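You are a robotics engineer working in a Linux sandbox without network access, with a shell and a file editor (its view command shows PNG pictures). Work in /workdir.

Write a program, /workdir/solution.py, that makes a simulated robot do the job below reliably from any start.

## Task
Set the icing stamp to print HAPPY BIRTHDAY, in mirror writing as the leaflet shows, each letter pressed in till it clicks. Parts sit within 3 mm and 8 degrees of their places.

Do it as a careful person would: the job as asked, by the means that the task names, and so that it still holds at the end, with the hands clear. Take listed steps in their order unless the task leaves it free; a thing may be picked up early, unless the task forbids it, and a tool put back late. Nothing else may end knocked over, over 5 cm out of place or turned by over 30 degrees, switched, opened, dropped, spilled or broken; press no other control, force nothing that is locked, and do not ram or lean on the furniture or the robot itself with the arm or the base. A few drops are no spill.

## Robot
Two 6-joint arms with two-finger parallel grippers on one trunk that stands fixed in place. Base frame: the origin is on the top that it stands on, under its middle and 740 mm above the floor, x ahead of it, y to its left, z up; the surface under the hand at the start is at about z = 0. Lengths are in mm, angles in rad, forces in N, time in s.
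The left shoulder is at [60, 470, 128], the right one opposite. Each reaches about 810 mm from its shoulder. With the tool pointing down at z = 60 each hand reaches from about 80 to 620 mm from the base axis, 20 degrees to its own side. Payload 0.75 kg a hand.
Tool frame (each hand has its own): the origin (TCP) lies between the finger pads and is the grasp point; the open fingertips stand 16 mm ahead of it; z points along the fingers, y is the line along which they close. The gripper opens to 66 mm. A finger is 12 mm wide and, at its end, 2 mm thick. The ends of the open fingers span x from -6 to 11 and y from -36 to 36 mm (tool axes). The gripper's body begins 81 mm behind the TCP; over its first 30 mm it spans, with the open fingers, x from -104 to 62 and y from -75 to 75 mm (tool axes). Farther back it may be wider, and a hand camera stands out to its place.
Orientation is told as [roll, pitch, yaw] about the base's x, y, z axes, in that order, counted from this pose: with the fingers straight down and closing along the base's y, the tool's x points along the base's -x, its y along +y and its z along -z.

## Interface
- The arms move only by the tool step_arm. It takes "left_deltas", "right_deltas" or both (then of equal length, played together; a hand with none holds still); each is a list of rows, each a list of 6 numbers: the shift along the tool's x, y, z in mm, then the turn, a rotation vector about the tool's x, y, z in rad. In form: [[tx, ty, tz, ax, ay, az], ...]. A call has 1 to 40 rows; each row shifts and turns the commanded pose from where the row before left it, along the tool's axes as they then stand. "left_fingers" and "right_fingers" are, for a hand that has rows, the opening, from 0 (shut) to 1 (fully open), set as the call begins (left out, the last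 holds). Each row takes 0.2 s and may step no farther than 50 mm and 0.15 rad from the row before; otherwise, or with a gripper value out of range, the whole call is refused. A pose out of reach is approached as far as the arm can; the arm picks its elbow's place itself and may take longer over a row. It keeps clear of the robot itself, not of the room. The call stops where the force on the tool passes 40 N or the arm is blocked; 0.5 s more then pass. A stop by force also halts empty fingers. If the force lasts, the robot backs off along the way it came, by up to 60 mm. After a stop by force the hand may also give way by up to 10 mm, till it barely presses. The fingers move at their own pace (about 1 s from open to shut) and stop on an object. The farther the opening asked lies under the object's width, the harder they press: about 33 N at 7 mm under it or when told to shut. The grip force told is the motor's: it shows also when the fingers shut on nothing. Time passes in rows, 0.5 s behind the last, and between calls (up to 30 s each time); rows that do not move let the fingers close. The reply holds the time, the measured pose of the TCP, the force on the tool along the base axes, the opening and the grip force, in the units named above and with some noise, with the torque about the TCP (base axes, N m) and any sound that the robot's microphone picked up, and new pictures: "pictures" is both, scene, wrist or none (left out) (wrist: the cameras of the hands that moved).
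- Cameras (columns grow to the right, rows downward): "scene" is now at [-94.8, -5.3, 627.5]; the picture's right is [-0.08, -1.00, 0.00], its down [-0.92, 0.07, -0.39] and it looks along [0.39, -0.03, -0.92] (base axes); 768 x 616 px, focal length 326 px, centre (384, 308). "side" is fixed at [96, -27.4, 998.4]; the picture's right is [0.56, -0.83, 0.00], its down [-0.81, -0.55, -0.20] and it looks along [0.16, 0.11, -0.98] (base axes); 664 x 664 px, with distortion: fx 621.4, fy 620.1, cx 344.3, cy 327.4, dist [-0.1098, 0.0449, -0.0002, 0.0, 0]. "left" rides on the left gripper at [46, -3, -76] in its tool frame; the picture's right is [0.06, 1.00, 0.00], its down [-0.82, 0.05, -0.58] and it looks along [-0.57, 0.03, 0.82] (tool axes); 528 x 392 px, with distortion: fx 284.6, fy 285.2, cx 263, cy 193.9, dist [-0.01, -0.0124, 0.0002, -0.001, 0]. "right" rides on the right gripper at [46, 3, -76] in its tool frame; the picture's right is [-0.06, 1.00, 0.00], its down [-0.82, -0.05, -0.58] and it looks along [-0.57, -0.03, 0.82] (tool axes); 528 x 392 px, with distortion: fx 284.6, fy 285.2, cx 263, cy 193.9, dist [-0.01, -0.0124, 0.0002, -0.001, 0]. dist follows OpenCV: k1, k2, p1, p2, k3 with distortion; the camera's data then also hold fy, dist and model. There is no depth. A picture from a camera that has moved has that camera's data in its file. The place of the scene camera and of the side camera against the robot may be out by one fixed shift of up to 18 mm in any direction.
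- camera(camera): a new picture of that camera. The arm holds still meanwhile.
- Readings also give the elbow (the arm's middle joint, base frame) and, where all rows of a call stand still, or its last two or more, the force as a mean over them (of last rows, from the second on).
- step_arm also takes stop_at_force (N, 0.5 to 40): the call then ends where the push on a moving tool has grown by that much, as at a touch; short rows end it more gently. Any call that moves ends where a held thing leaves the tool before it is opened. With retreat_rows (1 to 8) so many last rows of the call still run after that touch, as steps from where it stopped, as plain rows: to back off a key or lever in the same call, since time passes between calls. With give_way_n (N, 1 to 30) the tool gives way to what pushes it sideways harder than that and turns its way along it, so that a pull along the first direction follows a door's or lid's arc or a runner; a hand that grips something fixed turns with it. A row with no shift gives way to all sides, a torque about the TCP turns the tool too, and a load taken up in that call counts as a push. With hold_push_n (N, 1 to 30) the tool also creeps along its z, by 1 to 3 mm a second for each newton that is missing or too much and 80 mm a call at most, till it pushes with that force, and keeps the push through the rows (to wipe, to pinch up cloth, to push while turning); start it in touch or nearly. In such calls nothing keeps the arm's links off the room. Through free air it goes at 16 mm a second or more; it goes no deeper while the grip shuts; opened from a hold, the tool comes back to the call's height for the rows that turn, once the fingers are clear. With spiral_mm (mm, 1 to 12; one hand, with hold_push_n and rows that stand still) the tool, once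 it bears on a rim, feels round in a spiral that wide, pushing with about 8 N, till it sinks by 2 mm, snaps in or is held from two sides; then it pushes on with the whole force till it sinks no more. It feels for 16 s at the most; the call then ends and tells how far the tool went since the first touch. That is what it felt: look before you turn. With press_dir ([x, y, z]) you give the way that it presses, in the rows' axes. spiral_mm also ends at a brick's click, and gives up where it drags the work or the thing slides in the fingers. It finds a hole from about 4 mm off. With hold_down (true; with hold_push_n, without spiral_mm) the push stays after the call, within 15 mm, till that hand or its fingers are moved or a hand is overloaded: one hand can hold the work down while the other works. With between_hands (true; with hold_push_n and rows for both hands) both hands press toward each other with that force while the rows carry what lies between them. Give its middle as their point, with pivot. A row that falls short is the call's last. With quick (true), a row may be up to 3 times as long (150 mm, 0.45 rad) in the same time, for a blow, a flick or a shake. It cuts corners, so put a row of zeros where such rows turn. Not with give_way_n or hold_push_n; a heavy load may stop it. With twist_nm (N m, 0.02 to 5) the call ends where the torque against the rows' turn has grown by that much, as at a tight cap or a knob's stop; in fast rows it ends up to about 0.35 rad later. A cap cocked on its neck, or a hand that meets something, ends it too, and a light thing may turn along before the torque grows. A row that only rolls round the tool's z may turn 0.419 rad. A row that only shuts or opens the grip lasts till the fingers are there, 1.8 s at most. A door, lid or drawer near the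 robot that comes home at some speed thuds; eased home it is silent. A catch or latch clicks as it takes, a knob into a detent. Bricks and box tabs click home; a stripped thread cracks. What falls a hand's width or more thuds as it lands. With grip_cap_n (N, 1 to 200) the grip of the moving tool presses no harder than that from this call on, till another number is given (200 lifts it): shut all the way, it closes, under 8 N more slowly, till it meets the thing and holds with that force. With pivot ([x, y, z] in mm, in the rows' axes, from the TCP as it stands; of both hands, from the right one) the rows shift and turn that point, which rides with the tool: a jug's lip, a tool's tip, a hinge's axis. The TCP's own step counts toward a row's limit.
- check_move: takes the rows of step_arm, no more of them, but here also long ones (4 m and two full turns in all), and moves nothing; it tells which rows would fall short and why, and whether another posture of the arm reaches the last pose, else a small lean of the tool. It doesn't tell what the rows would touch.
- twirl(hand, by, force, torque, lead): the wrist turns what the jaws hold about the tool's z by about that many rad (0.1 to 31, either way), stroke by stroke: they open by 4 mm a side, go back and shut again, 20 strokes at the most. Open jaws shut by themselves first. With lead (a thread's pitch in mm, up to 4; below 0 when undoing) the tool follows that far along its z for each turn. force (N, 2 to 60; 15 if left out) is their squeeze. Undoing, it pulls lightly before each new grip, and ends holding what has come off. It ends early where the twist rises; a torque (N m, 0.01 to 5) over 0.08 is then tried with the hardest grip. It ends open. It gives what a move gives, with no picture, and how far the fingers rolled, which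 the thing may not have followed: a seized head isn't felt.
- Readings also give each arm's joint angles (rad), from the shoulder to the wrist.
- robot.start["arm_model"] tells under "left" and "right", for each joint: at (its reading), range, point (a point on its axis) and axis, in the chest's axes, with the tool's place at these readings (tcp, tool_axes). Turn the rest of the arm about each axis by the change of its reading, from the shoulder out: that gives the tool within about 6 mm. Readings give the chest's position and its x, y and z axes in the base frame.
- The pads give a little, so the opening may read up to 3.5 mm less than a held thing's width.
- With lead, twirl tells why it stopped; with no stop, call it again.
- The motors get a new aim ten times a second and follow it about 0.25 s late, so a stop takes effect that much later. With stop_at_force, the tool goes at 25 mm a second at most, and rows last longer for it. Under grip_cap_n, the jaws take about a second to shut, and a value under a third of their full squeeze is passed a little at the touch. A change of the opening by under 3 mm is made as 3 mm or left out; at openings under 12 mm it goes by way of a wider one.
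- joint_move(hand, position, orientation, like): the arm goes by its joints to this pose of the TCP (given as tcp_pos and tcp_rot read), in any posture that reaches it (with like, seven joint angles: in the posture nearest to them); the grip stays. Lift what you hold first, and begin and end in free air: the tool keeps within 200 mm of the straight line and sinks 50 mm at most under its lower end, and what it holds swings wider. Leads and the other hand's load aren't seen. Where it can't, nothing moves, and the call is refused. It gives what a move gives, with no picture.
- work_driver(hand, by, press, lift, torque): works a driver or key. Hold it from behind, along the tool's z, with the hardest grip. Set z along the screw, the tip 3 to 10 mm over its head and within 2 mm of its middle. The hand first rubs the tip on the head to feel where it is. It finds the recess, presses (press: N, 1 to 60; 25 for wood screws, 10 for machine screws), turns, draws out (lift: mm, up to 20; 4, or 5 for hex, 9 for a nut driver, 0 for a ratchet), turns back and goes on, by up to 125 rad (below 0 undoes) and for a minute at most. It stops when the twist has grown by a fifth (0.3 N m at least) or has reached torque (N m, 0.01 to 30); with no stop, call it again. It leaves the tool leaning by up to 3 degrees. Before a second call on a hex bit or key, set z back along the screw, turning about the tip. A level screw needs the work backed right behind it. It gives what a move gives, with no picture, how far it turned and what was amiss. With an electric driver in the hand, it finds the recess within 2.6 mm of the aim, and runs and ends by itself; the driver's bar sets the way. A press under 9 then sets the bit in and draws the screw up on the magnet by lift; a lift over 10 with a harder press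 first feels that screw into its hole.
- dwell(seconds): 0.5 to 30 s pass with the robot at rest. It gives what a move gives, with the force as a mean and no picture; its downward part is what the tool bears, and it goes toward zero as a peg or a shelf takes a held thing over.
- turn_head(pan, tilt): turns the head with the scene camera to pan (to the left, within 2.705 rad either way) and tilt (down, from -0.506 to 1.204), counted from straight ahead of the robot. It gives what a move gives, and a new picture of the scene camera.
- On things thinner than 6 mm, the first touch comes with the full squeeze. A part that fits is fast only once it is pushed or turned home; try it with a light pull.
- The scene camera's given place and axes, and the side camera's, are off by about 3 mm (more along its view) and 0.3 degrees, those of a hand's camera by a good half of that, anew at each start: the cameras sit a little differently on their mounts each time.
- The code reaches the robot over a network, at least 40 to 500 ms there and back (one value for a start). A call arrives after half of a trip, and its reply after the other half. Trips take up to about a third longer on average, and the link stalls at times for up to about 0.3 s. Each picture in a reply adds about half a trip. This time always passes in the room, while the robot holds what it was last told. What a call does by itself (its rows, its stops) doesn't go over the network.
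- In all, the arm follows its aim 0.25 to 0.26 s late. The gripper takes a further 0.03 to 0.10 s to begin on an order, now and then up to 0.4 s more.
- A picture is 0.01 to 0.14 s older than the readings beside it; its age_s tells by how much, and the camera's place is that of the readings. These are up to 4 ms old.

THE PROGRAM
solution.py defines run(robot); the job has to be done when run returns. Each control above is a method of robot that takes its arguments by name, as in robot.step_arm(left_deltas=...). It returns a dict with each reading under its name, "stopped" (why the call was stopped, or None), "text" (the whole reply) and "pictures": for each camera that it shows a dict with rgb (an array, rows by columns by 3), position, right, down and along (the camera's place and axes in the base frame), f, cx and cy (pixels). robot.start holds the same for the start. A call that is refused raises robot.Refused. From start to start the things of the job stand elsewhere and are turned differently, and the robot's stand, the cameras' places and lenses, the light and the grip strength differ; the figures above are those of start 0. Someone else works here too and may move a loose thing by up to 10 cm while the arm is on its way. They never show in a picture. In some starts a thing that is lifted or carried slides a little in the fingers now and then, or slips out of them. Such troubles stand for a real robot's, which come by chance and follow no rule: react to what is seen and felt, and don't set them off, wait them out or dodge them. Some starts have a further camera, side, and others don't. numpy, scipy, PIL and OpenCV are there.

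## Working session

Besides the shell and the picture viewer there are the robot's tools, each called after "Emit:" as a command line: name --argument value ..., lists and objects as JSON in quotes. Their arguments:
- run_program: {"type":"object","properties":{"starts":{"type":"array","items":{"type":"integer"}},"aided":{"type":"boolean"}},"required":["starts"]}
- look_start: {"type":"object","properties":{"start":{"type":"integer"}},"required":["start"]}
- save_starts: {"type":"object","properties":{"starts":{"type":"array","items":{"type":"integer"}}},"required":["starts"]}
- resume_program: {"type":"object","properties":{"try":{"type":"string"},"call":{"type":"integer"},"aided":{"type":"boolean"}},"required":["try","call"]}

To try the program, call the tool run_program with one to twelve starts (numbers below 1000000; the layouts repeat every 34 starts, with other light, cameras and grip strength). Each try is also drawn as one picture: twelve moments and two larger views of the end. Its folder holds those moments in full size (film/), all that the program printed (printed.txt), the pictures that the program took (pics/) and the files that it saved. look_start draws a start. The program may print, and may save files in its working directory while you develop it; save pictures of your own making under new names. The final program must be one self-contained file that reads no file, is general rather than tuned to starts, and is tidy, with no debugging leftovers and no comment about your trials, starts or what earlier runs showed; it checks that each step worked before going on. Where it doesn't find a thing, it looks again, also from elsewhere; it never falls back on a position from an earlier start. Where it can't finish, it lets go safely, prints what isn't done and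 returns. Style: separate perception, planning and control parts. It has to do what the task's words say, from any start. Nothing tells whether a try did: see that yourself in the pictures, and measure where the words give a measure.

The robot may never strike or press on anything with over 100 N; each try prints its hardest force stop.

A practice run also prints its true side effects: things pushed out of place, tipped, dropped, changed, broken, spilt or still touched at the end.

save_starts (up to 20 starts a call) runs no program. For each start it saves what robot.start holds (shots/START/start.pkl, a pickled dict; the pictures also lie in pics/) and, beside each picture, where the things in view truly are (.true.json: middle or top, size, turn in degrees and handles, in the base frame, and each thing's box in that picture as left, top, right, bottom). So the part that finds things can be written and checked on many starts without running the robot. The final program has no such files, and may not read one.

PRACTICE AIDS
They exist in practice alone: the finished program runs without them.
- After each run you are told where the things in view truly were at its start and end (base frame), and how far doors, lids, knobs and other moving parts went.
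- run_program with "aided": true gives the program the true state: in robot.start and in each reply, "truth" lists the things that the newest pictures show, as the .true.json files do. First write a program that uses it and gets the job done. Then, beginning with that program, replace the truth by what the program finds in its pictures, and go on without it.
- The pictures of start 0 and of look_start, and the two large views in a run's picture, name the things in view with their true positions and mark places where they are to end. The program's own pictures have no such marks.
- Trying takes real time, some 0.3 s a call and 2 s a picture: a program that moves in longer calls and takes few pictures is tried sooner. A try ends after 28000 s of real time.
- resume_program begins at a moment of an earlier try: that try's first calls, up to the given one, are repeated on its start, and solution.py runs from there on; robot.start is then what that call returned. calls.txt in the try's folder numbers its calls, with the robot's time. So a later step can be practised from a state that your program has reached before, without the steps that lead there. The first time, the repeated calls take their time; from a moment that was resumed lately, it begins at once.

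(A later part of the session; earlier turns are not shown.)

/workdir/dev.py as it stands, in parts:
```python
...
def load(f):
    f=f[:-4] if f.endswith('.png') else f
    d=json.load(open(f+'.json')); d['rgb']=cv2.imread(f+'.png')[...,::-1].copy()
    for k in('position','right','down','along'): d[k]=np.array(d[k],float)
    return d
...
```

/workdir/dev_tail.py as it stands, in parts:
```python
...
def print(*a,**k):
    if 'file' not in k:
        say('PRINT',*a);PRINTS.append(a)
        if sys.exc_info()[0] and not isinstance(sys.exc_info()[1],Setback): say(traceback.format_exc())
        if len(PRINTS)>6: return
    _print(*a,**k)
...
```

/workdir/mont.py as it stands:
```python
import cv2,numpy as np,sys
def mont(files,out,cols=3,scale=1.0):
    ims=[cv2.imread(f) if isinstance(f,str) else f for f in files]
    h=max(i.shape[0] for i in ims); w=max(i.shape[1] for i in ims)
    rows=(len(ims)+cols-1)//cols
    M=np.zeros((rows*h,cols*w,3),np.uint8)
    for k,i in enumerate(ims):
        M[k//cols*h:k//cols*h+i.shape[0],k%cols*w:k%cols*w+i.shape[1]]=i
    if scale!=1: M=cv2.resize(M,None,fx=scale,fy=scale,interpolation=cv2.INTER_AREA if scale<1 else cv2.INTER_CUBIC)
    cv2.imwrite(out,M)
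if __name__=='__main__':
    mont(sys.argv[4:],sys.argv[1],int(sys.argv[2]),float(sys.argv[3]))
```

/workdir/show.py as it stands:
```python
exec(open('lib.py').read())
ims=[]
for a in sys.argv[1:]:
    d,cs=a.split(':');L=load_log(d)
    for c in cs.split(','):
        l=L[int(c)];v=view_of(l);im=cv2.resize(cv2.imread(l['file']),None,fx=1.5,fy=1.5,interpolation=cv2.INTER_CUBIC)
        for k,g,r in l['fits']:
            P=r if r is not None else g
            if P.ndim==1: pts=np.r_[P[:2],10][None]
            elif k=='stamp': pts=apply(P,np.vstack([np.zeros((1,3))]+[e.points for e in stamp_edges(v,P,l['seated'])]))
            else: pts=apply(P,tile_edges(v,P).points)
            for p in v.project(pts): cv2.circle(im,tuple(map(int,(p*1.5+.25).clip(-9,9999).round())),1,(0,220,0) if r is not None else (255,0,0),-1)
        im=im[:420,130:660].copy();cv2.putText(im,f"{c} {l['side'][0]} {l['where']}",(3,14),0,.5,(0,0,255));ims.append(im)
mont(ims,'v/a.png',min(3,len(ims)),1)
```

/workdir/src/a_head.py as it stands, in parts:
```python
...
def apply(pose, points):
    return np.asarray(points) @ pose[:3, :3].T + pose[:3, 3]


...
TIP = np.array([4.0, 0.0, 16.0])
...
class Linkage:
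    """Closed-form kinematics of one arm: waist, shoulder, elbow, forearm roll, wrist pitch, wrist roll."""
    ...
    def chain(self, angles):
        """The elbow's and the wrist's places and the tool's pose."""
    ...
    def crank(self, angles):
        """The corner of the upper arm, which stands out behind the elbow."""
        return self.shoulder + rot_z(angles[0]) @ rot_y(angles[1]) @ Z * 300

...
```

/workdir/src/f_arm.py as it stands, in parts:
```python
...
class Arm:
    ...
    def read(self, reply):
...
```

```bash
cd /workdir && grep -v "stops so far" runs/026_start117/trace.txt | awk -F'[][]' '$2>=930 && $2<=1040' | cut -c1-260 | head -120
```

```text
[932]    sight_socket tile (28, 28) [ 2.5  8.   0.1 -3.1  1.  -2.9]
[932]    read D
[932]    fit_stamp_nearby stamp (162, 179) [-0.1 -0.6 -0.  -0.1  0.4  0.8]
[932]      stamp at [186.9 289.    0.8] -19.2
[932]      hold [ 0.2 -8.3 -0.1  0.3 -0.1  4.6]
[933]      settle (1.5,) 1 [-0.2 -0.1  0.2  0.2 -1.   1.5]
[934]    sight_socket tile (35, 46) [ 2.4  7.9 -0.4 -4.1  1.4  2.7]
[934]    read None
[934]    fit_stamp_nearby stamp (150, 167) [-0.1 -0.3 -0.   0.2  0.5  1. ]
[934]      stamp at [187.1 288.5   1. ] -19.2
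[934]      hold [  0.5 -16.6   0.2   1.8  -0.1   3.8]
[937]      settle (0.7,) 3 [ 0.1  0.3  0.4 -0.2 -0.5 -0.1]
[938]    advance bottom [1.1 0.1 7.3] [ 0.  -0.1  0.3] force [-0.6 -1.4  3.9] w 18.8
[939]    advance bottom [ 0.7 -0.3  5.1] [0.2 0.1 0.3] force [1.3 1.  8.6] w 18.8
[940]    advance bottom [ 0.8 -0.5  4.8] [-0.  -0.  -0.3] force [ 0.5  3.8 24.5] w 18.8
[941]    press bottom [ 1.2 -0.3  4.2] [ 0.3 -0.5 -1.2] force [-4.  -4.6 24.7] w 18.9
[942]    press bottom [ 1.1 -0.4  4.2] [ 0.2 -0.5 -1. ] force [ 0.9 -0.1 19.7] w 18.9
[944]    sight_socket tile (36, 49) [ 0.4  0.7  1.3  0.5 -0.2 -1.8]
[944]    read None
[944]    fit_stamp_nearby stamp (151, 179) [-0.2 -0.3  0.4  0.6  0.2  1.1]
[944]      stamp at [190.7 287.8   1.1] -18.8
[944]      hold [  0.3 -17.4  -1.    1.   -0.2   5.8]
[945]      settle (1.5,) 1 [ 0.1 -0.1 -0.4 -0.7 -0.3  0.1]
[946]    sight_socket tile (29, 44) [ 2.3  1.  -0.1  5.  -1.6  2.6]
[946]    read D
[946]    fit_stamp_nearby stamp (151, 184) [-0.1 -0.3  0.   0.3 -0.   0.9]
[946]      stamp at [190.9 287.7   0.9] -18.8
[946]      hold [ -1.5 -19.2  -0.6  -4.9   0.3   3.4]
[954]      settle (0.7,) 8 [-0.1 -0.2 -0.1 -0.2  0.5 -0.5]
[955]    advance bottom [-0.7  0.5  6.2] [ 0.4  0.4 -0.3] force [-3.5  6.3  0. ] w 18.9
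[956]    advance bottom [ 0.3 -0.3  4.8] [ 0.1  0.  -0.3] force [ 3.  -6.8  0.3] w 18.9
[957]    advance bottom [-0.1 -0.2  3.6] [-0.1 -0.1 -0.5] force [-2.6  4.1 19.9] w 18.9
[958]    press bottom [-0.1  0.1  3.4] [ 0.1 -0.5 -1.7] force [-2.8 -6.7 25.2] w 18.9
[959]    press bottom [-0.3 -0.   3.3] [ 0.  -0.4 -0.9] force [ 0.   2.2 22. ] w 18.9
[960]    press bottom [-0.   0.1  2.9] [ 0.4 -0.9 -2.3] force [-4.9 -7.5 29.9] w 18.9
[961]    press bottom [-0.1 -0.2  3. ] [-0.2 -0.4 -0.9] force [-3.   4.  18.8] w 18.9
[963]    sight_socket tile (33, 43) [ 2.8  4.  -0.3 -1.2  0.5  0.5]
[963]    read D
[963]    fit_stamp_nearby stamp (148, 190) [-0.2 -0.2 -0.5  0.4 -0.1  0.8]
[963]      stamp at [191.4 288.7   0.8] -19.3
[963]      hold [ -2.7 -23.9  -0.2  -5.3   0.7   3.3]
[964]      settle (1.5,) 1 [ 0.   0.1 -0.2  0.3  0.5 -0.8]
[965]    sight_socket tile (40, 48) [ 1.3  3.8  0.8 -1.8  0.8 -3.2]
[965]    read D
[965]    fit_stamp_nearby stamp (145, 177) [-0.  -0.5  0.1  0.5  0.2  1.1]
[965]      stamp at [191.8 288.9   1.1] -19.2
[965]      hold [ -2.8 -27.9  -1.1  -4.9   0.5   7. ]
[968]      settle (0.7,) 3 [ 0.1  0.1  0.3  0.1  0.6 -0.2]
[969]    advance bottom [-0.6  0.4  7.1] [-0.2  0.1  0.2] force [ 1.  -1.4  3.2] w 18.9
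[970]    advance bottom [-0.1 -0.2  4.8] [-0.1  0.2  0.1] force [0.1 0.5 3. ] w 18.9
[971]    advance bottom [0.2 0.6 0.6] [-0.   0.4  0.4] force [-3.6 -1.6  8.5] w 18.9
[972]    press bottom [0.3 0.8 0.5] [0.1 0.1 0.2] force [-1.4 -6.  23.1] w 18.9
[973]    press bottom [0.1 0.7 0.5] [0.1 0.2 0.2] force [-2.6  3.   8.3] w 18.9
[974]    press bottom [0.2 0.9 0.3] [ 0.3 -0.1 -0.3] force [-1.4 -3.6 21.7] w 18.9
[975]    press bottom [0.1 0.6 0.4] [-0.1  0.1  0.6] force [-1.1 -3.   7.1] w 18.9
[976]    press bottom [-0.4  0.7 -0.9] [ 0.3 -0.2 -0.2] force [-1.3 -5.1 31.1] w 18.9
[977]    press bottom [-0.7  0.4 -0.7] [0.  0.2 0.5] force [-5.   3.4  5.4] w 18.9
[979]    sight_socket tile (35, 48) [-0.6 -0.7 -0.   0.3 -0.2 -0.4]
[979]    read D
[979]    fit_stamp_nearby stamp (117, 172) [-0.2 -0.8 -0.8 -0.1 -0.2  1.4]
[979]      stamp at [192.7 290.7   1.4] -20.0
[979]      hold [ -2.5 -27.1  -1.2  -5.    0.4   7.4]
[981]      settle (1.5,) 2 [ 0.1 -0.2  0.2 -0.3  0.3 -0.6]
[982]    sight_socket tile (36, 49) [-0.1 -4.4  0.4 -2.7  1.2  0. ]
[982]    read None
[982]    fit_stamp_nearby stamp (136, 173) [ 0.  -0.4  0.1  1.2 -0.2  1. ]
[982]      stamp at [193.9 290.5   1. ] -19.9
[982]      hold [ -4.  -22.9  -1.1  -0.3   0.8   6.6]
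[990]      settle (0.7,) 8 [-0.  -0.3 -0.1  0.3  0.8 -0.4]
[991]    advance bottom [-0.6  1.3  6.5] [ 0.6  0.3 -0.2] force [-3.2  6.2 -2.1] w 18.9
[992]    advance bottom [-0.   0.2  4.5] [0.2 0.  0.2] force [-0.5 -1.8  6.5] w 18.9
[993]    advance bottom [-0.3 -0.7  0.2] [-0.2 -0.2 -0.3] force [ 1.  -1.1 11. ] w 18.9
[994]    press bottom [ 0.4  0.  -0.2] [ 0.2 -0.7 -1.4] force [-3.4 -4.6 25.7] w 18.9
[995]    press bottom [-1.6 -0.1 -0.1] [ 0.2 -0.1 -1.1] force [-0.3 -2.1  1.2] w 18.9
[996]    press bottom [-0.1  3.9 -1.5] [ 1.5 -0.9 -2.4] force [-4.1 -5.2 24.1] w 18.9
[997]    press bottom [-1.6  2.5 -1.6] [ 0.6  0.  -1. ] force [-0.3  1.5  1.7] w 18.9
[998]    press bottom [ 0.7  6.3 -3.2] [ 1.9 -1.1 -3. ] force [-4.3 -6.8 32.1] w 18.9
[999]    press bottom [-1.6  3.4 -2.8] [ 0.8  0.2 -1.1] force [0.6 3.5 1.7] w 18.9
[1001]    sight_socket tile (42, 49) [ 1.7  4.3  0.3  2.7 -1.1 -0.6]
[1001]    read D
[1001]    fit_stamp_nearby stamp (146, 177) [ 0.1 -0.4  0.5 -0.  -0.1  1.2]
[1001]      stamp at [202.9 290.4   1.2] -21.5
[1001]      hold [ -4.1 -27.5  -1.5  -5.1   0.8   7.7]
[1002]      settle (1.5,) 1 [ 0.2  0.2 -0.   1.   0.1  0.2]
[1003]    sight_socket tile (37, 48) [ 0.9  1.3  0.2 -0.6  0.4  0.8]
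[1003]    read D
[1003]    fit_stamp_nearby stamp (147, 177) [-0.1 -0.4  0.1 -0.   0.1  0.8]
[1003]      stamp at [202.9 290.5   0.8] -21.4
[1003]      hold [ -4.4 -29.1  -1.6  -5.1   0.8   7. ]
[1011]      settle (0.7,) 8 [ 0.2  0.  -0.3  0.9  0.9 -2.7]
[1012]    advance bottom [ 0.5 -0.   7.6] [ 0.1 -0.   0. ] force [-0.2  4.4  0.4] w 18.9
[1013]    advance bottom [-0.4  0.3  3.9] [-0.1 -0.1  0.1] force [ 1.1 -0.8  4.2] w 18.9
[1014]    advance bottom [-0.6  0.2 -0.3] [-0.3 -0.1  0.1] force [-0.1 -1.7  4.2] w 18.9
[1015]    press bottom [-0.8  1.  -1.4] [ 0.1 -0.5 -0.5] force [-1.5 -7.4 16.6] w 18.9
[1016]    press bottom [-2.4  1.8 -2.2] [ 0.3 -0.  -0.2] force [-0.8  0.9  3.7] w 18.9
[1017]    press bottom [-2.2  2.1 -3.3] [ 0.6 -0.4 -1. ] force [ 0.6 -9.9 24.1] w 18.9
[1018]    press bottom [-4.   2.6 -3.1] [ 0.6  0.1 -0.6] force [-1.2  1.4 -0.7] w 18.9
[1019]    press bottom [-3.8  2.9 -3.5] [ 0.9 -0.2 -1.3] force [-2.1 -7.9 29.9] w 18.9
[1020]    press bottom [-4.1  2.6 -3.2] [ 0.6  0.4 -0.6] force [-4.   4.8  4.7] w 18.9
[1021] PRINT Setback: the left arm was stopped: stopped in row 4 (left hand): the arm was blocked (upper arm on something outside); the commanded pose is now the measured one.
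[1025] spots 6 [] [523.3 159.2] [ 544.2 -460.6] stamp [202.9 290.5]
[1032]      settle (2.0,) 2 [-0.2  0.  -0.1  0.7  0.2 -0.8]
[1033]      settle (2.0,) 1 [-0.2  0.   0.2 -0.  -1.6  1.7]
[1038]    evidence [114.6]
[1038]    evidence [114.7]
[1038]    inspect rest (48, 49) [ 2.3 -6.9 10.4]
[1038] spots 6 [[408, 299]] [523.3 159.2] [ 544.2 -460.6] stamp [202.9 290.5]
[1038]    evidence [114.7 -18.9   0.   -5. ]
[1038]    read D
[1040] SET 10 D [408.3 299.1]
```

```bash
cd /workdir && cat > w11.py <<'EOF'
exec(open('lib.py').read())
np.set_printoptions(precision=2,linewidth=200,suppress=True)
M=pickle.load(open(f'runs/{sys.argv[1]}/moves.pkl','rb'))
a,b=int(sys.argv[2]),int(sys.argv[3])
for m in M:
    if a<=m['call']<=b:
        L=Linkage(m['side']);q=m['q']+m['offsets']
        e,w,t=L.chain(q)
        print(m['call'],m['side'][0],'/'.join(m['by'][:3]),'q',m['q'],'tip',apply(t,TIP).round(),'elb',e.round(),'crank',L.crank(q).round(),'F',m['force'].round(),str(m['stopped'])[:60])
EOF
python w11.py 026_start117 1010 1030; cat runs/026_start117/printed.txt | head -30
```

```text
1010 l advance/settle/line_up q [-1.04 -0.39  2.52 -0.04  0.91 -0.67] tip [163. 281.  53.] elb [ 31. 522. 428.] crank [  5. 571. 405.] F [  1.  -7. -11.] None
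1011 l advance/settle/line_up q [-1.03 -0.38  2.52 -0.05  0.9  -0.65] tip [165. 281.  51.] elb [ 32. 520. 429.] crank [  5. 568. 406.] F [-4.  3.  1.] None
1012 l advance/push_home/insert q [-1.04 -0.38  2.52 -0.05  0.9  -0.66] tip [164. 279.  52.] elb [ 32. 520. 429.] crank [  6. 568. 406.] F [-0.  4.  0.] None
1013 l advance/push_home/insert q [-1.04 -0.38  2.54 -0.05  0.88 -0.66] tip [164. 280.  48.] elb [ 33. 519. 429.] crank [  6. 567. 407.] F [ 1. -1.  4.] None
1014 l advance/push_home/insert q [-1.04 -0.37  2.55 -0.05  0.86 -0.66] tip [164. 280.  44.] elb [ 34. 517. 429.] crank [  7. 565. 408.] F [-0. -2.  4.] None
1015 l press/push_home/insert q [-1.05 -0.37  2.55 -0.04  0.85 -0.66] tip [163. 281.  43.] elb [ 34. 517. 429.] crank [  8. 566. 408.] F [-2. -7. 17.] None
1016 l press/push_home/insert q [-1.05 -0.37  2.55 -0.04  0.86 -0.66] tip [162. 282.  42.] elb [ 35. 516. 429.] crank [  8. 565. 408.] F [-1.  1.  4.] None
1017 l press/push_home/insert q [-1.05 -0.37  2.56 -0.03  0.85 -0.66] tip [163. 282.  41.] elb [ 35. 516. 429.] crank [  9. 565. 408.] F [  1. -10.  24.] None
1018 l press/push_home/insert q [-1.05 -0.37  2.55 -0.04  0.86 -0.66] tip [161. 283.  41.] elb [ 35. 516. 429.] crank [  9. 565. 408.] F [-1.  1. -1.] None
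1019 l press/push_home/insert q [-1.05 -0.37  2.56 -0.03  0.86 -0.66] tip [161. 283.  40.] elb [ 35. 516. 429.] crank [  9. 565. 408.] F [-2. -8. 30.] None
1020 l press/push_home/insert q [-1.05 -0.36  2.55 -0.04  0.86 -0.66] tip [161. 283.  41.] elb [ 35. 515. 429.] crank [  9. 564. 408.] F [-4.  5.  5.] None
1021 l travel/rise/insert q [-1.05 -0.39  2.51 -0.02  0.97 -0.66] tip [162. 290.  56.] elb [ 31. 522. 428.] crank [  5. 571. 405.] F [ 8. -4. -8.] stopped in row 4 (left hand): the arm was blocked (upper arm
1022 l travel/withdraw/park q [-0.86 -0.08  2.09 -0.23  1.48 -0.38] tip [178. 266. 103.] elb [ 83. 442. 432.] crank [ 45. 488. 427.] F [-6.  4. -3.] None
1024 l travel/go/withdraw q [-0.08 -0.34  1.56 -0.06  1.94 -0.02] tip [290. 443. 317.] elb [ 17. 475. 431.] crank [-39. 481. 411.] F [-0. -2. -4.] None
1026 l set_fingers/let_go/recover q [-0.08 -0.34  1.56 -0.06  1.94 -0.02] tip [290. 443. 318.] elb [ 16. 475. 431.] crank [-39. 481. 411.] F [ 0. -1. -3.] None
1030 l travel/go/put_down q [-0.56  0.46  1.53  0.18  1.49  0.53] tip [413. 298.  50.] elb [216. 367. 370.] crank [172. 396. 396.] F [ 1. -1.  4.] None
Setback: a tile is not where it was.
Setback: no tile is to be made out at [301.  90.].
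Setback: the tile is not to be seen in the fingers.
Setback: the tile is not to be seen in the fingers.
Setback: the left arm was stopped: stopped in row 4 (left hand): the arm was blocked (upper arm on something outside); the commanded pose is now the measured one.
Done: every letter of HAPPY BIRTHDAY has clicked into its socket.
seated 13 prints 6
```

```bash
cd /workdir && rm -f v/a.png; python show.py 026_start117:932,934,944,946,965,1003; cat lib.py
```

```text
import glob as _g
for _f in sorted(_g.glob('/workdir/src/*.py')): exec(compile(open(_f).read(),_f,'exec'))
import pickle,json,glob,sys,time
from mont import mont
np.set_printoptions(linewidth=200,suppress=True,precision=2)
def tool_of(r,h): return frame(Rotation.from_euler('xyz',r[h+'_tcp_rot']).as_matrix()@TOOL_DOWN,r[h+'_tcp_pos'])
def draw_tile(v,pose,size=22,out=160,txt='',im=None,edges=None):
    c=v.project(pose[:3,3]);s=out/(2*size*v.scale_at(pose[:3,3]))
    M=np.array([[s,0,out/2-s*c[0]],[0,s,out/2-s*c[1]]]);im=cv2.warpAffine(v.rgb[...,::-1].astype(np.uint8),M,(out,out),flags=cv2.INTER_CUBIC)
    f=lambda P:((v.project(apply(pose,P))-c)*s+out/2).round().astype(int)
    for e in edges or [tile_edges(v,pose)]:
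        for p in f(e.points): cv2.circle(im,tuple(map(int,p)),1,(0,200,0),-1)
    a,b=f(np.array([[0,0,10],[0,0,18.]]));cv2.line(im,tuple(map(int,a)),tuple(map(int,b)),(255,0,0),1)
    cv2.putText(im,txt,(2,12),0,.42,(0,0,0),1);return im

def load_log(d):
    L=pickle.load(open(f'runs/{d}/log.pkl','rb'))
    files=[f for f in sorted(glob.glob(f'runs/{d}/pics/*.png'),key=lambda f:int(f.split('/')[-1].split('_')[0])) if not f.split('/')[-1].startswith('000') and (f.endswith('left.png') or f.endswith('right.png'))]
    for l,f in zip(L,files): l['file']=f
    if len(files)!=len(L): print('count',len(files),len(L))
    return {l['call']:l for l in L}
def view_of(l):
    p=dict(l['pic']);p['rgb']=cv2.imread(l['file'])[...,::-1].copy();return View(p,l['pose']@l['mount'])
def scene_pics(d):
    out=[]
    for f in sorted(glob.glob(f'runs/{d}/pics/*_scene.json'),key=lambda f:int(f.split('/')[-1].split('_')[0]))[1:]:
        p=json.load(open(f));p['rgb']=cv2.imread(f[:-4]+'png')[...,::-1].copy();out.append(p)
    return out
```

View /workdir/v/a.png

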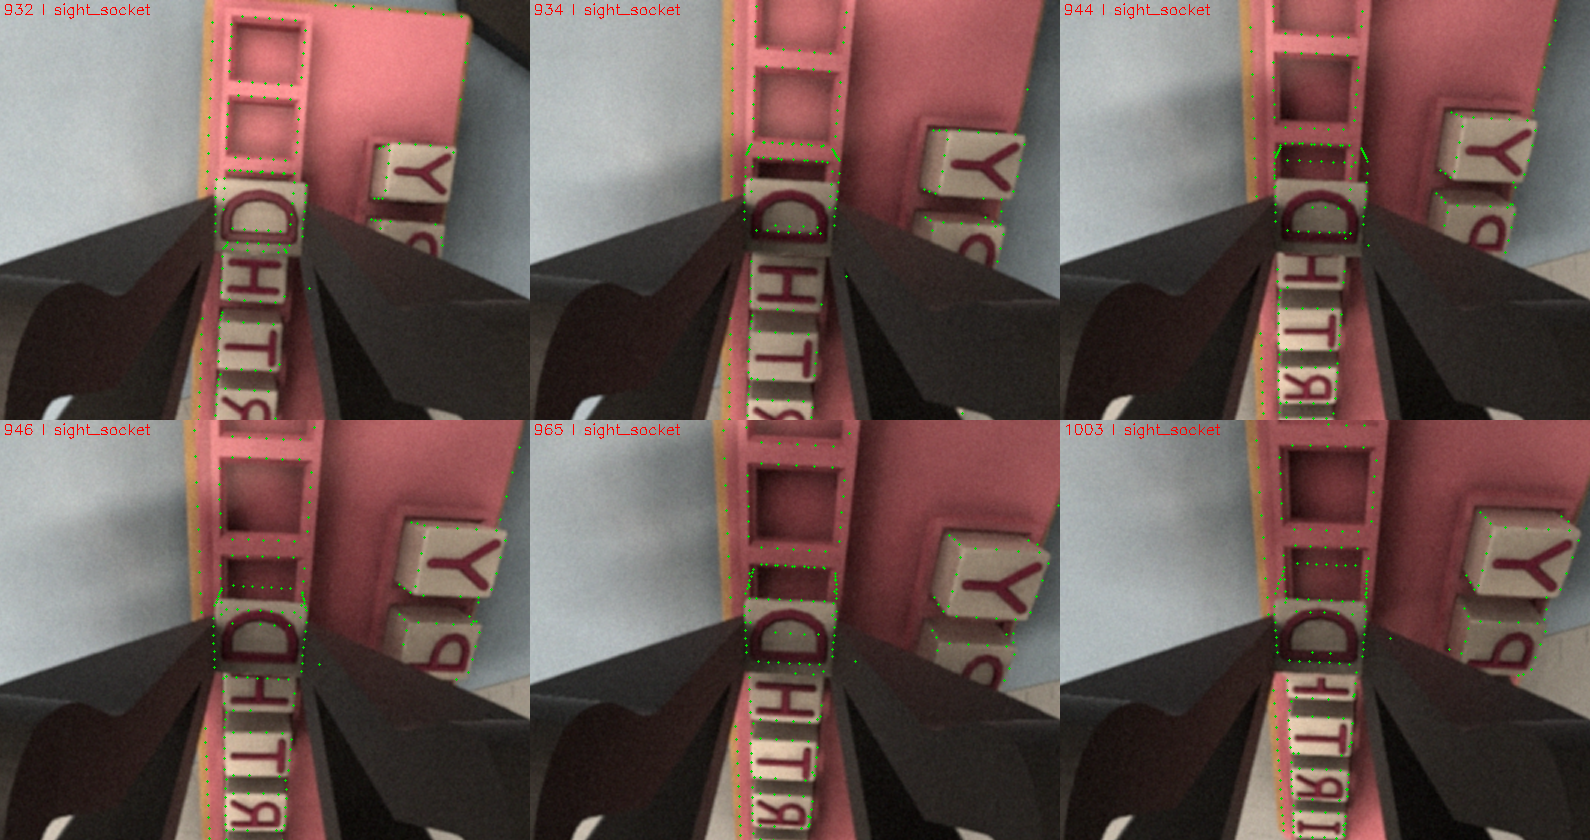

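```bash
cd /workdir && sed -n 1,330p src/b_percep.py
```

```text
# =============================================================================
# Perception
# =============================================================================
def sample(image, pixels):
    """Bilinear values of an image at an array of pixels; zero outside of it."""
    shape = pixels.shape[:-1]
    grid = pixels.reshape(-1, shape[-1], 2).astype(np.float32)
    values = cv2.remap(image, grid, None, cv2.INTER_LINEAR, borderMode=cv2.BORDER_CONSTANT, borderValue=0)
    return values.reshape(shape + image.shape[2:])


def blur(image, sigma):
    return cv2.GaussianBlur(image, (0, 0), sigma)


def disc(size):
    return cv2.getStructuringElement(cv2.MORPH_ELLIPSE, (size, size))


def ring(radius):
    turns = np.linspace(0, 2 * np.pi, 24, endpoint=False)
    return radius * np.c_[np.cos(turns), np.sin(turns)]


def ground_grid(xs, ys, z):
    """Points of a level plane; rows follow ys and columns xs."""
    x, y = np.meshgrid(xs, ys)
    return np.stack([x, y, np.full(x.shape, float(z))], -1)


def stated_camera_pose(picture):
    u, _, vt = np.linalg.svd(np.column_stack([picture["right"], picture["down"], picture["along"]]))
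    return frame(u @ vt, picture["position"])


class View:
    """A picture with its lens, the camera's pose and the colour maps made from it."""

    def __init__(self, picture, pose):
        self.picture, self.pose = picture, pose
        self.rgb = blur(np.asarray(picture["rgb"], np.float32), 0.6)
        self.focal = np.array([picture["f"], picture.get("fy", picture["f"])], float)
        self.centre = np.array([picture["cx"], picture["cy"]], float)
        self.dist = np.array(picture.get("dist", [0] * 5), float)

    def project(self, points):
        local = (np.asarray(points) - self.pose[:3, 3]) @ self.pose[:3, :3]
        depth = np.maximum(local[..., 2], 0.05 * np.hypot(local[..., 0], local[..., 1]) + 1e-3)
        x, y = local[..., 0] / depth, local[..., 1] / depth
        r2 = np.minimum(x * x + y * y, 2.5)
        k1, k2, p1, p2, k3 = self.dist
        gain = 1 + r2 * (k1 + r2 * (k2 + r2 * k3))
        bent = [x * gain + 2 * p1 * x * y + p2 * (r2 + 2 * x * x), y * gain + 2 * p2 * x * y + p1 * (r2 + 2 * y * y)]
        return np.stack(bent, -1) * self.focal + self.centre

    def rays(self, pixels):
        matrix = np.array([[self.focal[0], 0, self.centre[0]], [0, self.focal[1], self.centre[1]], [0, 0, 1]])
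        flat = cv2.undistortPoints(np.asarray(pixels, float).reshape(-1, 1, 2), matrix, self.dist)[:, 0]
        return unit(np.c_[flat, np.ones(len(flat))] @ self.pose[:3, :3].T)

    def on_level(self, pixels, z):
        rays = self.rays(pixels)
        return self.pose[:3, 3] + rays * ((z - self.pose[2, 3]) / rays[:, 2])[:, None]

    def without(self, *things):
        """This view with some things blacked out, each given by points that span it."""
        view = View(self.picture, self.pose)
        view.white = self.white
        for points in things:
            outline = np.rint(self.project(points)).astype(np.int32)
            cv2.fillConvexPoly(view.rgb, cv2.convexHull(outline), (0, 0, 0))
        return view

    def scale_at(self, point):
        """Pixels to the millimetre at a point."""
        return self.focal[0] / max((point - self.pose[:3, 3]) @ self.pose[:3, 2], 1.0)

    def shows(self, points):
        """Which points fall into the picture and are not behind a dark part of the robot."""
        return sample(self.lit, self.project(np.atleast_2d(points))) > 0.5

    @cached_property
    def white(self):
        return float(np.percentile(self.rgb[::4, ::4].max(2), 95))

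    @cached_property
    def redness(self):
        return (self.rgb[..., 0] - self.rgb[..., 1]) / (self.rgb[..., 0] + self.rgb[..., 1] + 30)

    @cached_property
    def lit(self):
        return ((self.rgb.max(2) > 0.36 * self.white) | (self.redness > 0.17)).astype(np.float32)

    @cached_property
    def clear(self):
        return cv2.erode(self.lit, disc(7), borderValue=0)

    @cached_property
    def pink(self):
        """The stamp's colour, which is fainter where the picture is overexposed."""
        red, green, blue = np.moveaxis(self.rgb, 2, 0)
        return ((self.redness > np.where(red > 248, 0.05, 0.115)) & (blue > 0.92 * green)).astype(np.float32)

    @cached_property
    def pale(self):
        return self.lit * (1 - self.pink) * (self.redness < 0.115)

    @cached_property
    def tones(self):
        """Brightness and two colour differences, weighted so that equal steps count alike."""
        mix = np.array([[0.33, 0.34, 0.33], [1.1, 0.0, -1.1], [0.4, -0.4, 0.0]], np.float32)
        return cv2.transform(self.rgb, mix) / np.float32(self.white)


# ---- Fitting a model's edges to a picture -----------------------------------
@dataclass
class Edges:
    """Points on a model's edges, with `response(view, pixels)` peaking where a profile crosses such an edge."""
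    points: np.ndarray
    tangents: np.ndarray
    response: object

    def kept(self, which):
        return Edges(self.points[which], self.tangents[which], self.response)

    def shifted(self, shift):
        return Edges(self.points + shift, self.tangents, self.response)


@dataclass
class Fit:
    pose: np.ndarray
    matched: int
    expected: int
    covariance: np.ndarray

    @property
    def share(self):
        return self.matched / max(self.expected, 1)


PROFILE_STEP = 0.5


def slope(profiles):
    return np.gradient(profiles, PROFILE_STEP, axis=1)


def any_step(view, pixels):
    inside = sample(np.ones(view.rgb.shape[:2], np.float32), pixels).min(1, keepdims=True) > 0.99
    return np.linalg.norm(slope(sample(view.tones, pixels)), axis=2) * inside / 0.02


def step_to_bright(view, pixels):
    return slope(sample(view.tones, pixels)[..., 0]) / 0.05


def step_to_rim(view, pixels):
    green = sample(view.rgb, pixels)[..., 1]
    on_plate = sample(view.pink, pixels).min(1, keepdims=True) > 0.5
    return slope(green) / (green.mean(1, keepdims=True) + 10) * on_plate / 0.035


def step_from_pink(view, pixels):
    colours = sample(view.rgb, pixels)
    return -slope(colours @ [1.0, -2.0, 1.0] / (colours.sum(2) + 30)) / 0.025


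def edge_pixels(view, pose, edges):
    """Where the edge points fall in the picture, and the normals there (to the right of each tangent)."""
    pixels = view.project(apply(pose, edges.points))
    along = unit(view.project(apply(pose, edges.points + 0.3 * edges.tangents)) - pixels)
    return pixels, np.c_[-along[:, 1], along[:, 0]]


def snap(view, pose, edges, radius):
    """The nearest strong edge across each model point: its pixel, the normal and a weight."""
    pixels, normals = edge_pixels(view, pose, edges)
    offsets = np.arange(-radius - PROFILE_STEP, radius + 1.5 * PROFILE_STEP, PROFILE_STEP)
    value = edges.response(view, pixels[:, None] + offsets[:, None] * normals[:, None])
    left, middle, right = value[:, :-2], value[:, 1:-1], value[:, 2:]
    peaks = np.where((middle >= left) & (middle > right) & (middle > 0.6), middle, 0)
    merit = peaks / (peaks + 2) * np.exp(-0.5 * (offsets[1:-1] / radius) ** 2)
    best = (np.arange(len(pixels)), merit.argmax(1))
    curve = np.minimum(left[best] - 2 * middle[best] + right[best], -1e-6)
    fine = np.clip(0.5 * (left[best] - right[best]) / curve, -0.5, 0.5)
    found = pixels + (offsets[1:-1][best[1]] + fine * PROFILE_STEP)[:, None] * normals
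    return found, normals, peaks[best] / (peaks[best] + 1)


def fit_pose(view, start, model, spread, radii, axes=np.eye(3)):
    """Moves a pose till the edges of `model(pose)` lie on the picture's.

    `spread` is how far the pose may be from `start`: three turns and three shifts along `axes`.
    """
    both = np.kron(np.eye(2), axes)
    pose, prior = start, both @ np.diag(np.asarray(spread, float) ** -2) @ both.T
    for radius in radii:
        groups = model(pose)
        points = np.vstack([edges.points for edges in groups])
        found, normals, trust = map(np.concatenate, zip(*(snap(view, pose, edges, radius) for edges in groups)))
        for _ in range(3):
            world = apply(pose, points)
            pixels = view.project(world)
            miss = ((found - pixels) * normals).sum(1)
            pull = np.stack([((view.project(world + 0.01 * axis) - pixels) * normals).sum(1) * 100
                             for axis in (X, Y, Z)], 1)
            jacobian = np.c_[np.cross(world - pose[:3, 3], pull), pull]
            weight = trust / (1 + (miss / (0.3 * radius)) ** 2) / 0.4 ** 2
            information = jacobian.T @ (jacobian * weight[:, None]) + prior
            step = np.linalg.solve(information, jacobian.T @ (weight * miss) - prior @ difference(pose, start))
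            pose = frame(from_rotvec(step[:3]) @ pose[:3, :3], pose[:3, 3] + step[3:])
    hit = (trust > 0) & (abs(miss) < 0.9)
    return Fit(pose, int(hit.sum()), int((hit | view.shows(world)).sum()), np.linalg.inv(information))


def line_edges(lines, count, response, inset=0.14):
    lines = np.asarray(lines, float)
    fractions = np.linspace(inset, 1 - inset, count)[None, :, None]
    span = (lines[:, 1] - lines[:, 0])[:, None]
    points = lines[:, :1] + fractions * span
    return Edges(points.reshape(-1, 3), np.repeat(unit(span[:, 0]), count, 0), response)


def best_shift(view, pose, groups, reach):
    """The shift in the picture, up to `reach` pixels, at which the edges respond most, and that response."""
    offsets = np.arange(-reach, reach + 1.0)
    shifts = np.stack(np.meshgrid(offsets, offsets), -1).reshape(-1, 2)
    total, count = np.zeros(len(shifts)), 0
    for edges in groups:
        pixels, normals = edge_pixels(view, pose, edges)
        extent = int(1.42 * reach) + 2
        steps = np.arange(-extent, extent + PROFILE_STEP, PROFILE_STEP)
        value = np.maximum(edges.response(view, pixels[:, None] + steps[:, None] * normals[:, None]), 0)
        index = np.rint((normals @ shifts.T + extent) / PROFILE_STEP).astype(int)
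        total += np.take_along_axis(value / (value + 2), index, 1).sum(0)
        count += len(pixels)
    return shifts[total.argmax()], total.max() / count


def slid(view, pose, shift):
    """A pose moved across the line of sight by a shift in pixels."""
    origin = pose[:3, 3]
    ray = view.rays(view.project(origin) + shift)[0]
    return frame(pose[:3, :3], view.pose[:3, 3] + ray * np.linalg.norm(origin - view.pose[:3, 3]))


# ---- The fingers ------------------------------------------------------------
def find_mount(pictures, stated):
    """The pose of a hand's camera in the tool frame, from its pictures of the open fingers."""
    one = list(zip(FINGER_OUTLINE[:-1], FINGER_OUTLINE[1:]))
    other = [(b * [1, -1, 1], a * [1, -1, 1]) for a, b in one]
    groups = [line_edges(one + other, 10, step_to_bright, 0.2)]
    shifts = []
    for view in (View(picture, stated) for picture in pictures):
        start = slid(view, frame(), best_shift(view, frame(), groups, 14)[0])
        shifts.append(fit_pose(view, start, lambda _: groups, [1e-4] * 3 + [4] * 3, (6, 4, 3, 2)).pose[:3, 3])
    return shifted(stated, -np.median(shifts, 0))


# ---- The stamp --------------------------------------------------------------
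ROUND_A_BOX = np.array([[-1, -1], [1, -1], [1, 1], [-1, 1], [-1, -1]])


def stamp_edges(view, stamp, seated):
    """The edges of the plate, the seated tiles and the empty sockets that the camera can see."""
    eye = apply(inverse(stamp), view.pose[:3, 3])
    groups = [tile_edges(view, stamp @ socket_pose(index), count=4).shifted(socket_pose(index)[:3, 3]) for index in seated]
    for index in set(range(len(SOCKETS))) - set(seated):
        mouth = np.c_[SOCKETS[index] + MOUTH * ROUND_A_BOX, [RIM] * 5]
        groups.append(line_edges(list(zip(mouth, mouth[1:])), 5, step_to_rim))
    for a, b in zip(PLATE_HALF * ROUND_A_BOX, PLATE_HALF * ROUND_A_BOX[1:]):
        z = FLOOR - PLATE_THICKNESS * ((eye[:2] - a) @ (a + b) > 0)
        groups.append(line_edges([[(*a, z), (*b, z)]], int(np.linalg.norm(b - a) / 6), step_from_pink, 0.04))
    covers = [(np.r_[centre - MOUTH - WALL, FLOOR], np.r_[centre + MOUTH + WALL, RIM - 0.1]) for centre in SOCKETS]
    covers += [socket_pose(index)[:3, 3] + np.outer([-1, 1], TILE_HALF - 0.7) for index in seated]
    shown = []
    for edges in groups:
        rays = edges.points - eye
        free = np.min([hits_box(eye, rays, low, high) for low, high in covers], 0) > 1
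        shown.append(edges.kept(free & (sample(view.clear, view.project(apply(stamp, edges.points))) > 0.5)))
    return [edges for edges in shown if len(edges.points)]


def stamp_pattern(yaw, seated, eye):
    """The stamp seen from `eye` and laid into the plane of its rims, at one pixel a millimetre.

    The first image has bright rims round dark mouths; the second is the pink area.
    """
    def paint(image, points, value):
        points = points @ rot_z(yaw).T
        flat = eye + (points - eye) * ((RIM - eye[2]) / (points[:, 2] - eye[2]))[:, None]
        outline = cv2.convexHull(np.rint((flat[:, :2] + 120) * 16).astype(np.int32))
        cv2.fillConvexPoly(image, outline, value, shift=4)

    rims, plate = np.zeros((2, 241, 241), np.float32)
    paint(plate, corners((*(1 - PLATE_HALF), FLOOR), (*(PLATE_HALF - 1), FLOOR)), 1)
    for (margin, value), centre in product(((1.5, 1), (-0.5, -1), (-3.5, 0)), SOCKETS):
        paint(rims, corners((*(centre - MOUTH - margin), RIM), (*(centre + MOUTH + margin), RIM)), value)
    for index in seated:
        tile = apply(socket_pose(index), corners(TILE_HALF * [-1, -1, -0.3], TILE_HALF))
        paint(rims, tile, 0)
        paint(plate, tile, 0)
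    return rims, plate


def search_stamp(view, centre, yaws, reach, seated, rises=(0,)):
    """The score (1 is perfect) and the level pose near `centre` at which the stamp's pattern matches best."""
    span = np.arange(-120.0 - reach, 121.0 + reach)
    patterns = [stamp_pattern(yaw, seated, view.pose[:3, 3] - (*centre, 0)) for yaw in yaws]
    best = (-np.inf, None)
    for rise in rises:
        pixels = view.project(ground_grid(centre[0] + span, centre[1] + span, RIM + rise))
        pink, green = sample(view.pink, pixels), np.log(sample(view.rgb, pixels)[..., 1] + 10)
        core = (cv2.erode(pink, np.ones((3, 3))) > 0.9).astype(np.float32)
        relief = np.clip((green - blur(green * core, 3) / (blur(core, 3) + 1e-3)) / 0.08, -1, 1) * core
        colour = pink - (1 - pink) * sample(view.lit, pixels)
        for yaw, (rims, plate) in zip(yaws, patterns):
            match = cv2.matchTemplate(relief, rims, cv2.TM_CCORR) + 0.6 * cv2.matchTemplate(colour, plate, cv2.TM_CCORR)
            _, peak, _, (column, row) = cv2.minMaxLoc(match / (abs(rims).sum() + 0.6 * plate.sum()))
            if peak > best[0]:
                best = (peak, frame(rot_z(yaw), (centre[0] + column - reach, centre[1] + row - reach, rise)))
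    return best


def fit_stamp(view, guess, spread, radii, seated):
    """Fits the stamp's edges, or gives None; the pose turns about the middle of the rims."""
    groups = [edges.shifted(-RIM * Z) for edges in stamp_edges(view, guess, seated)]
    if not groups:
        return None
```

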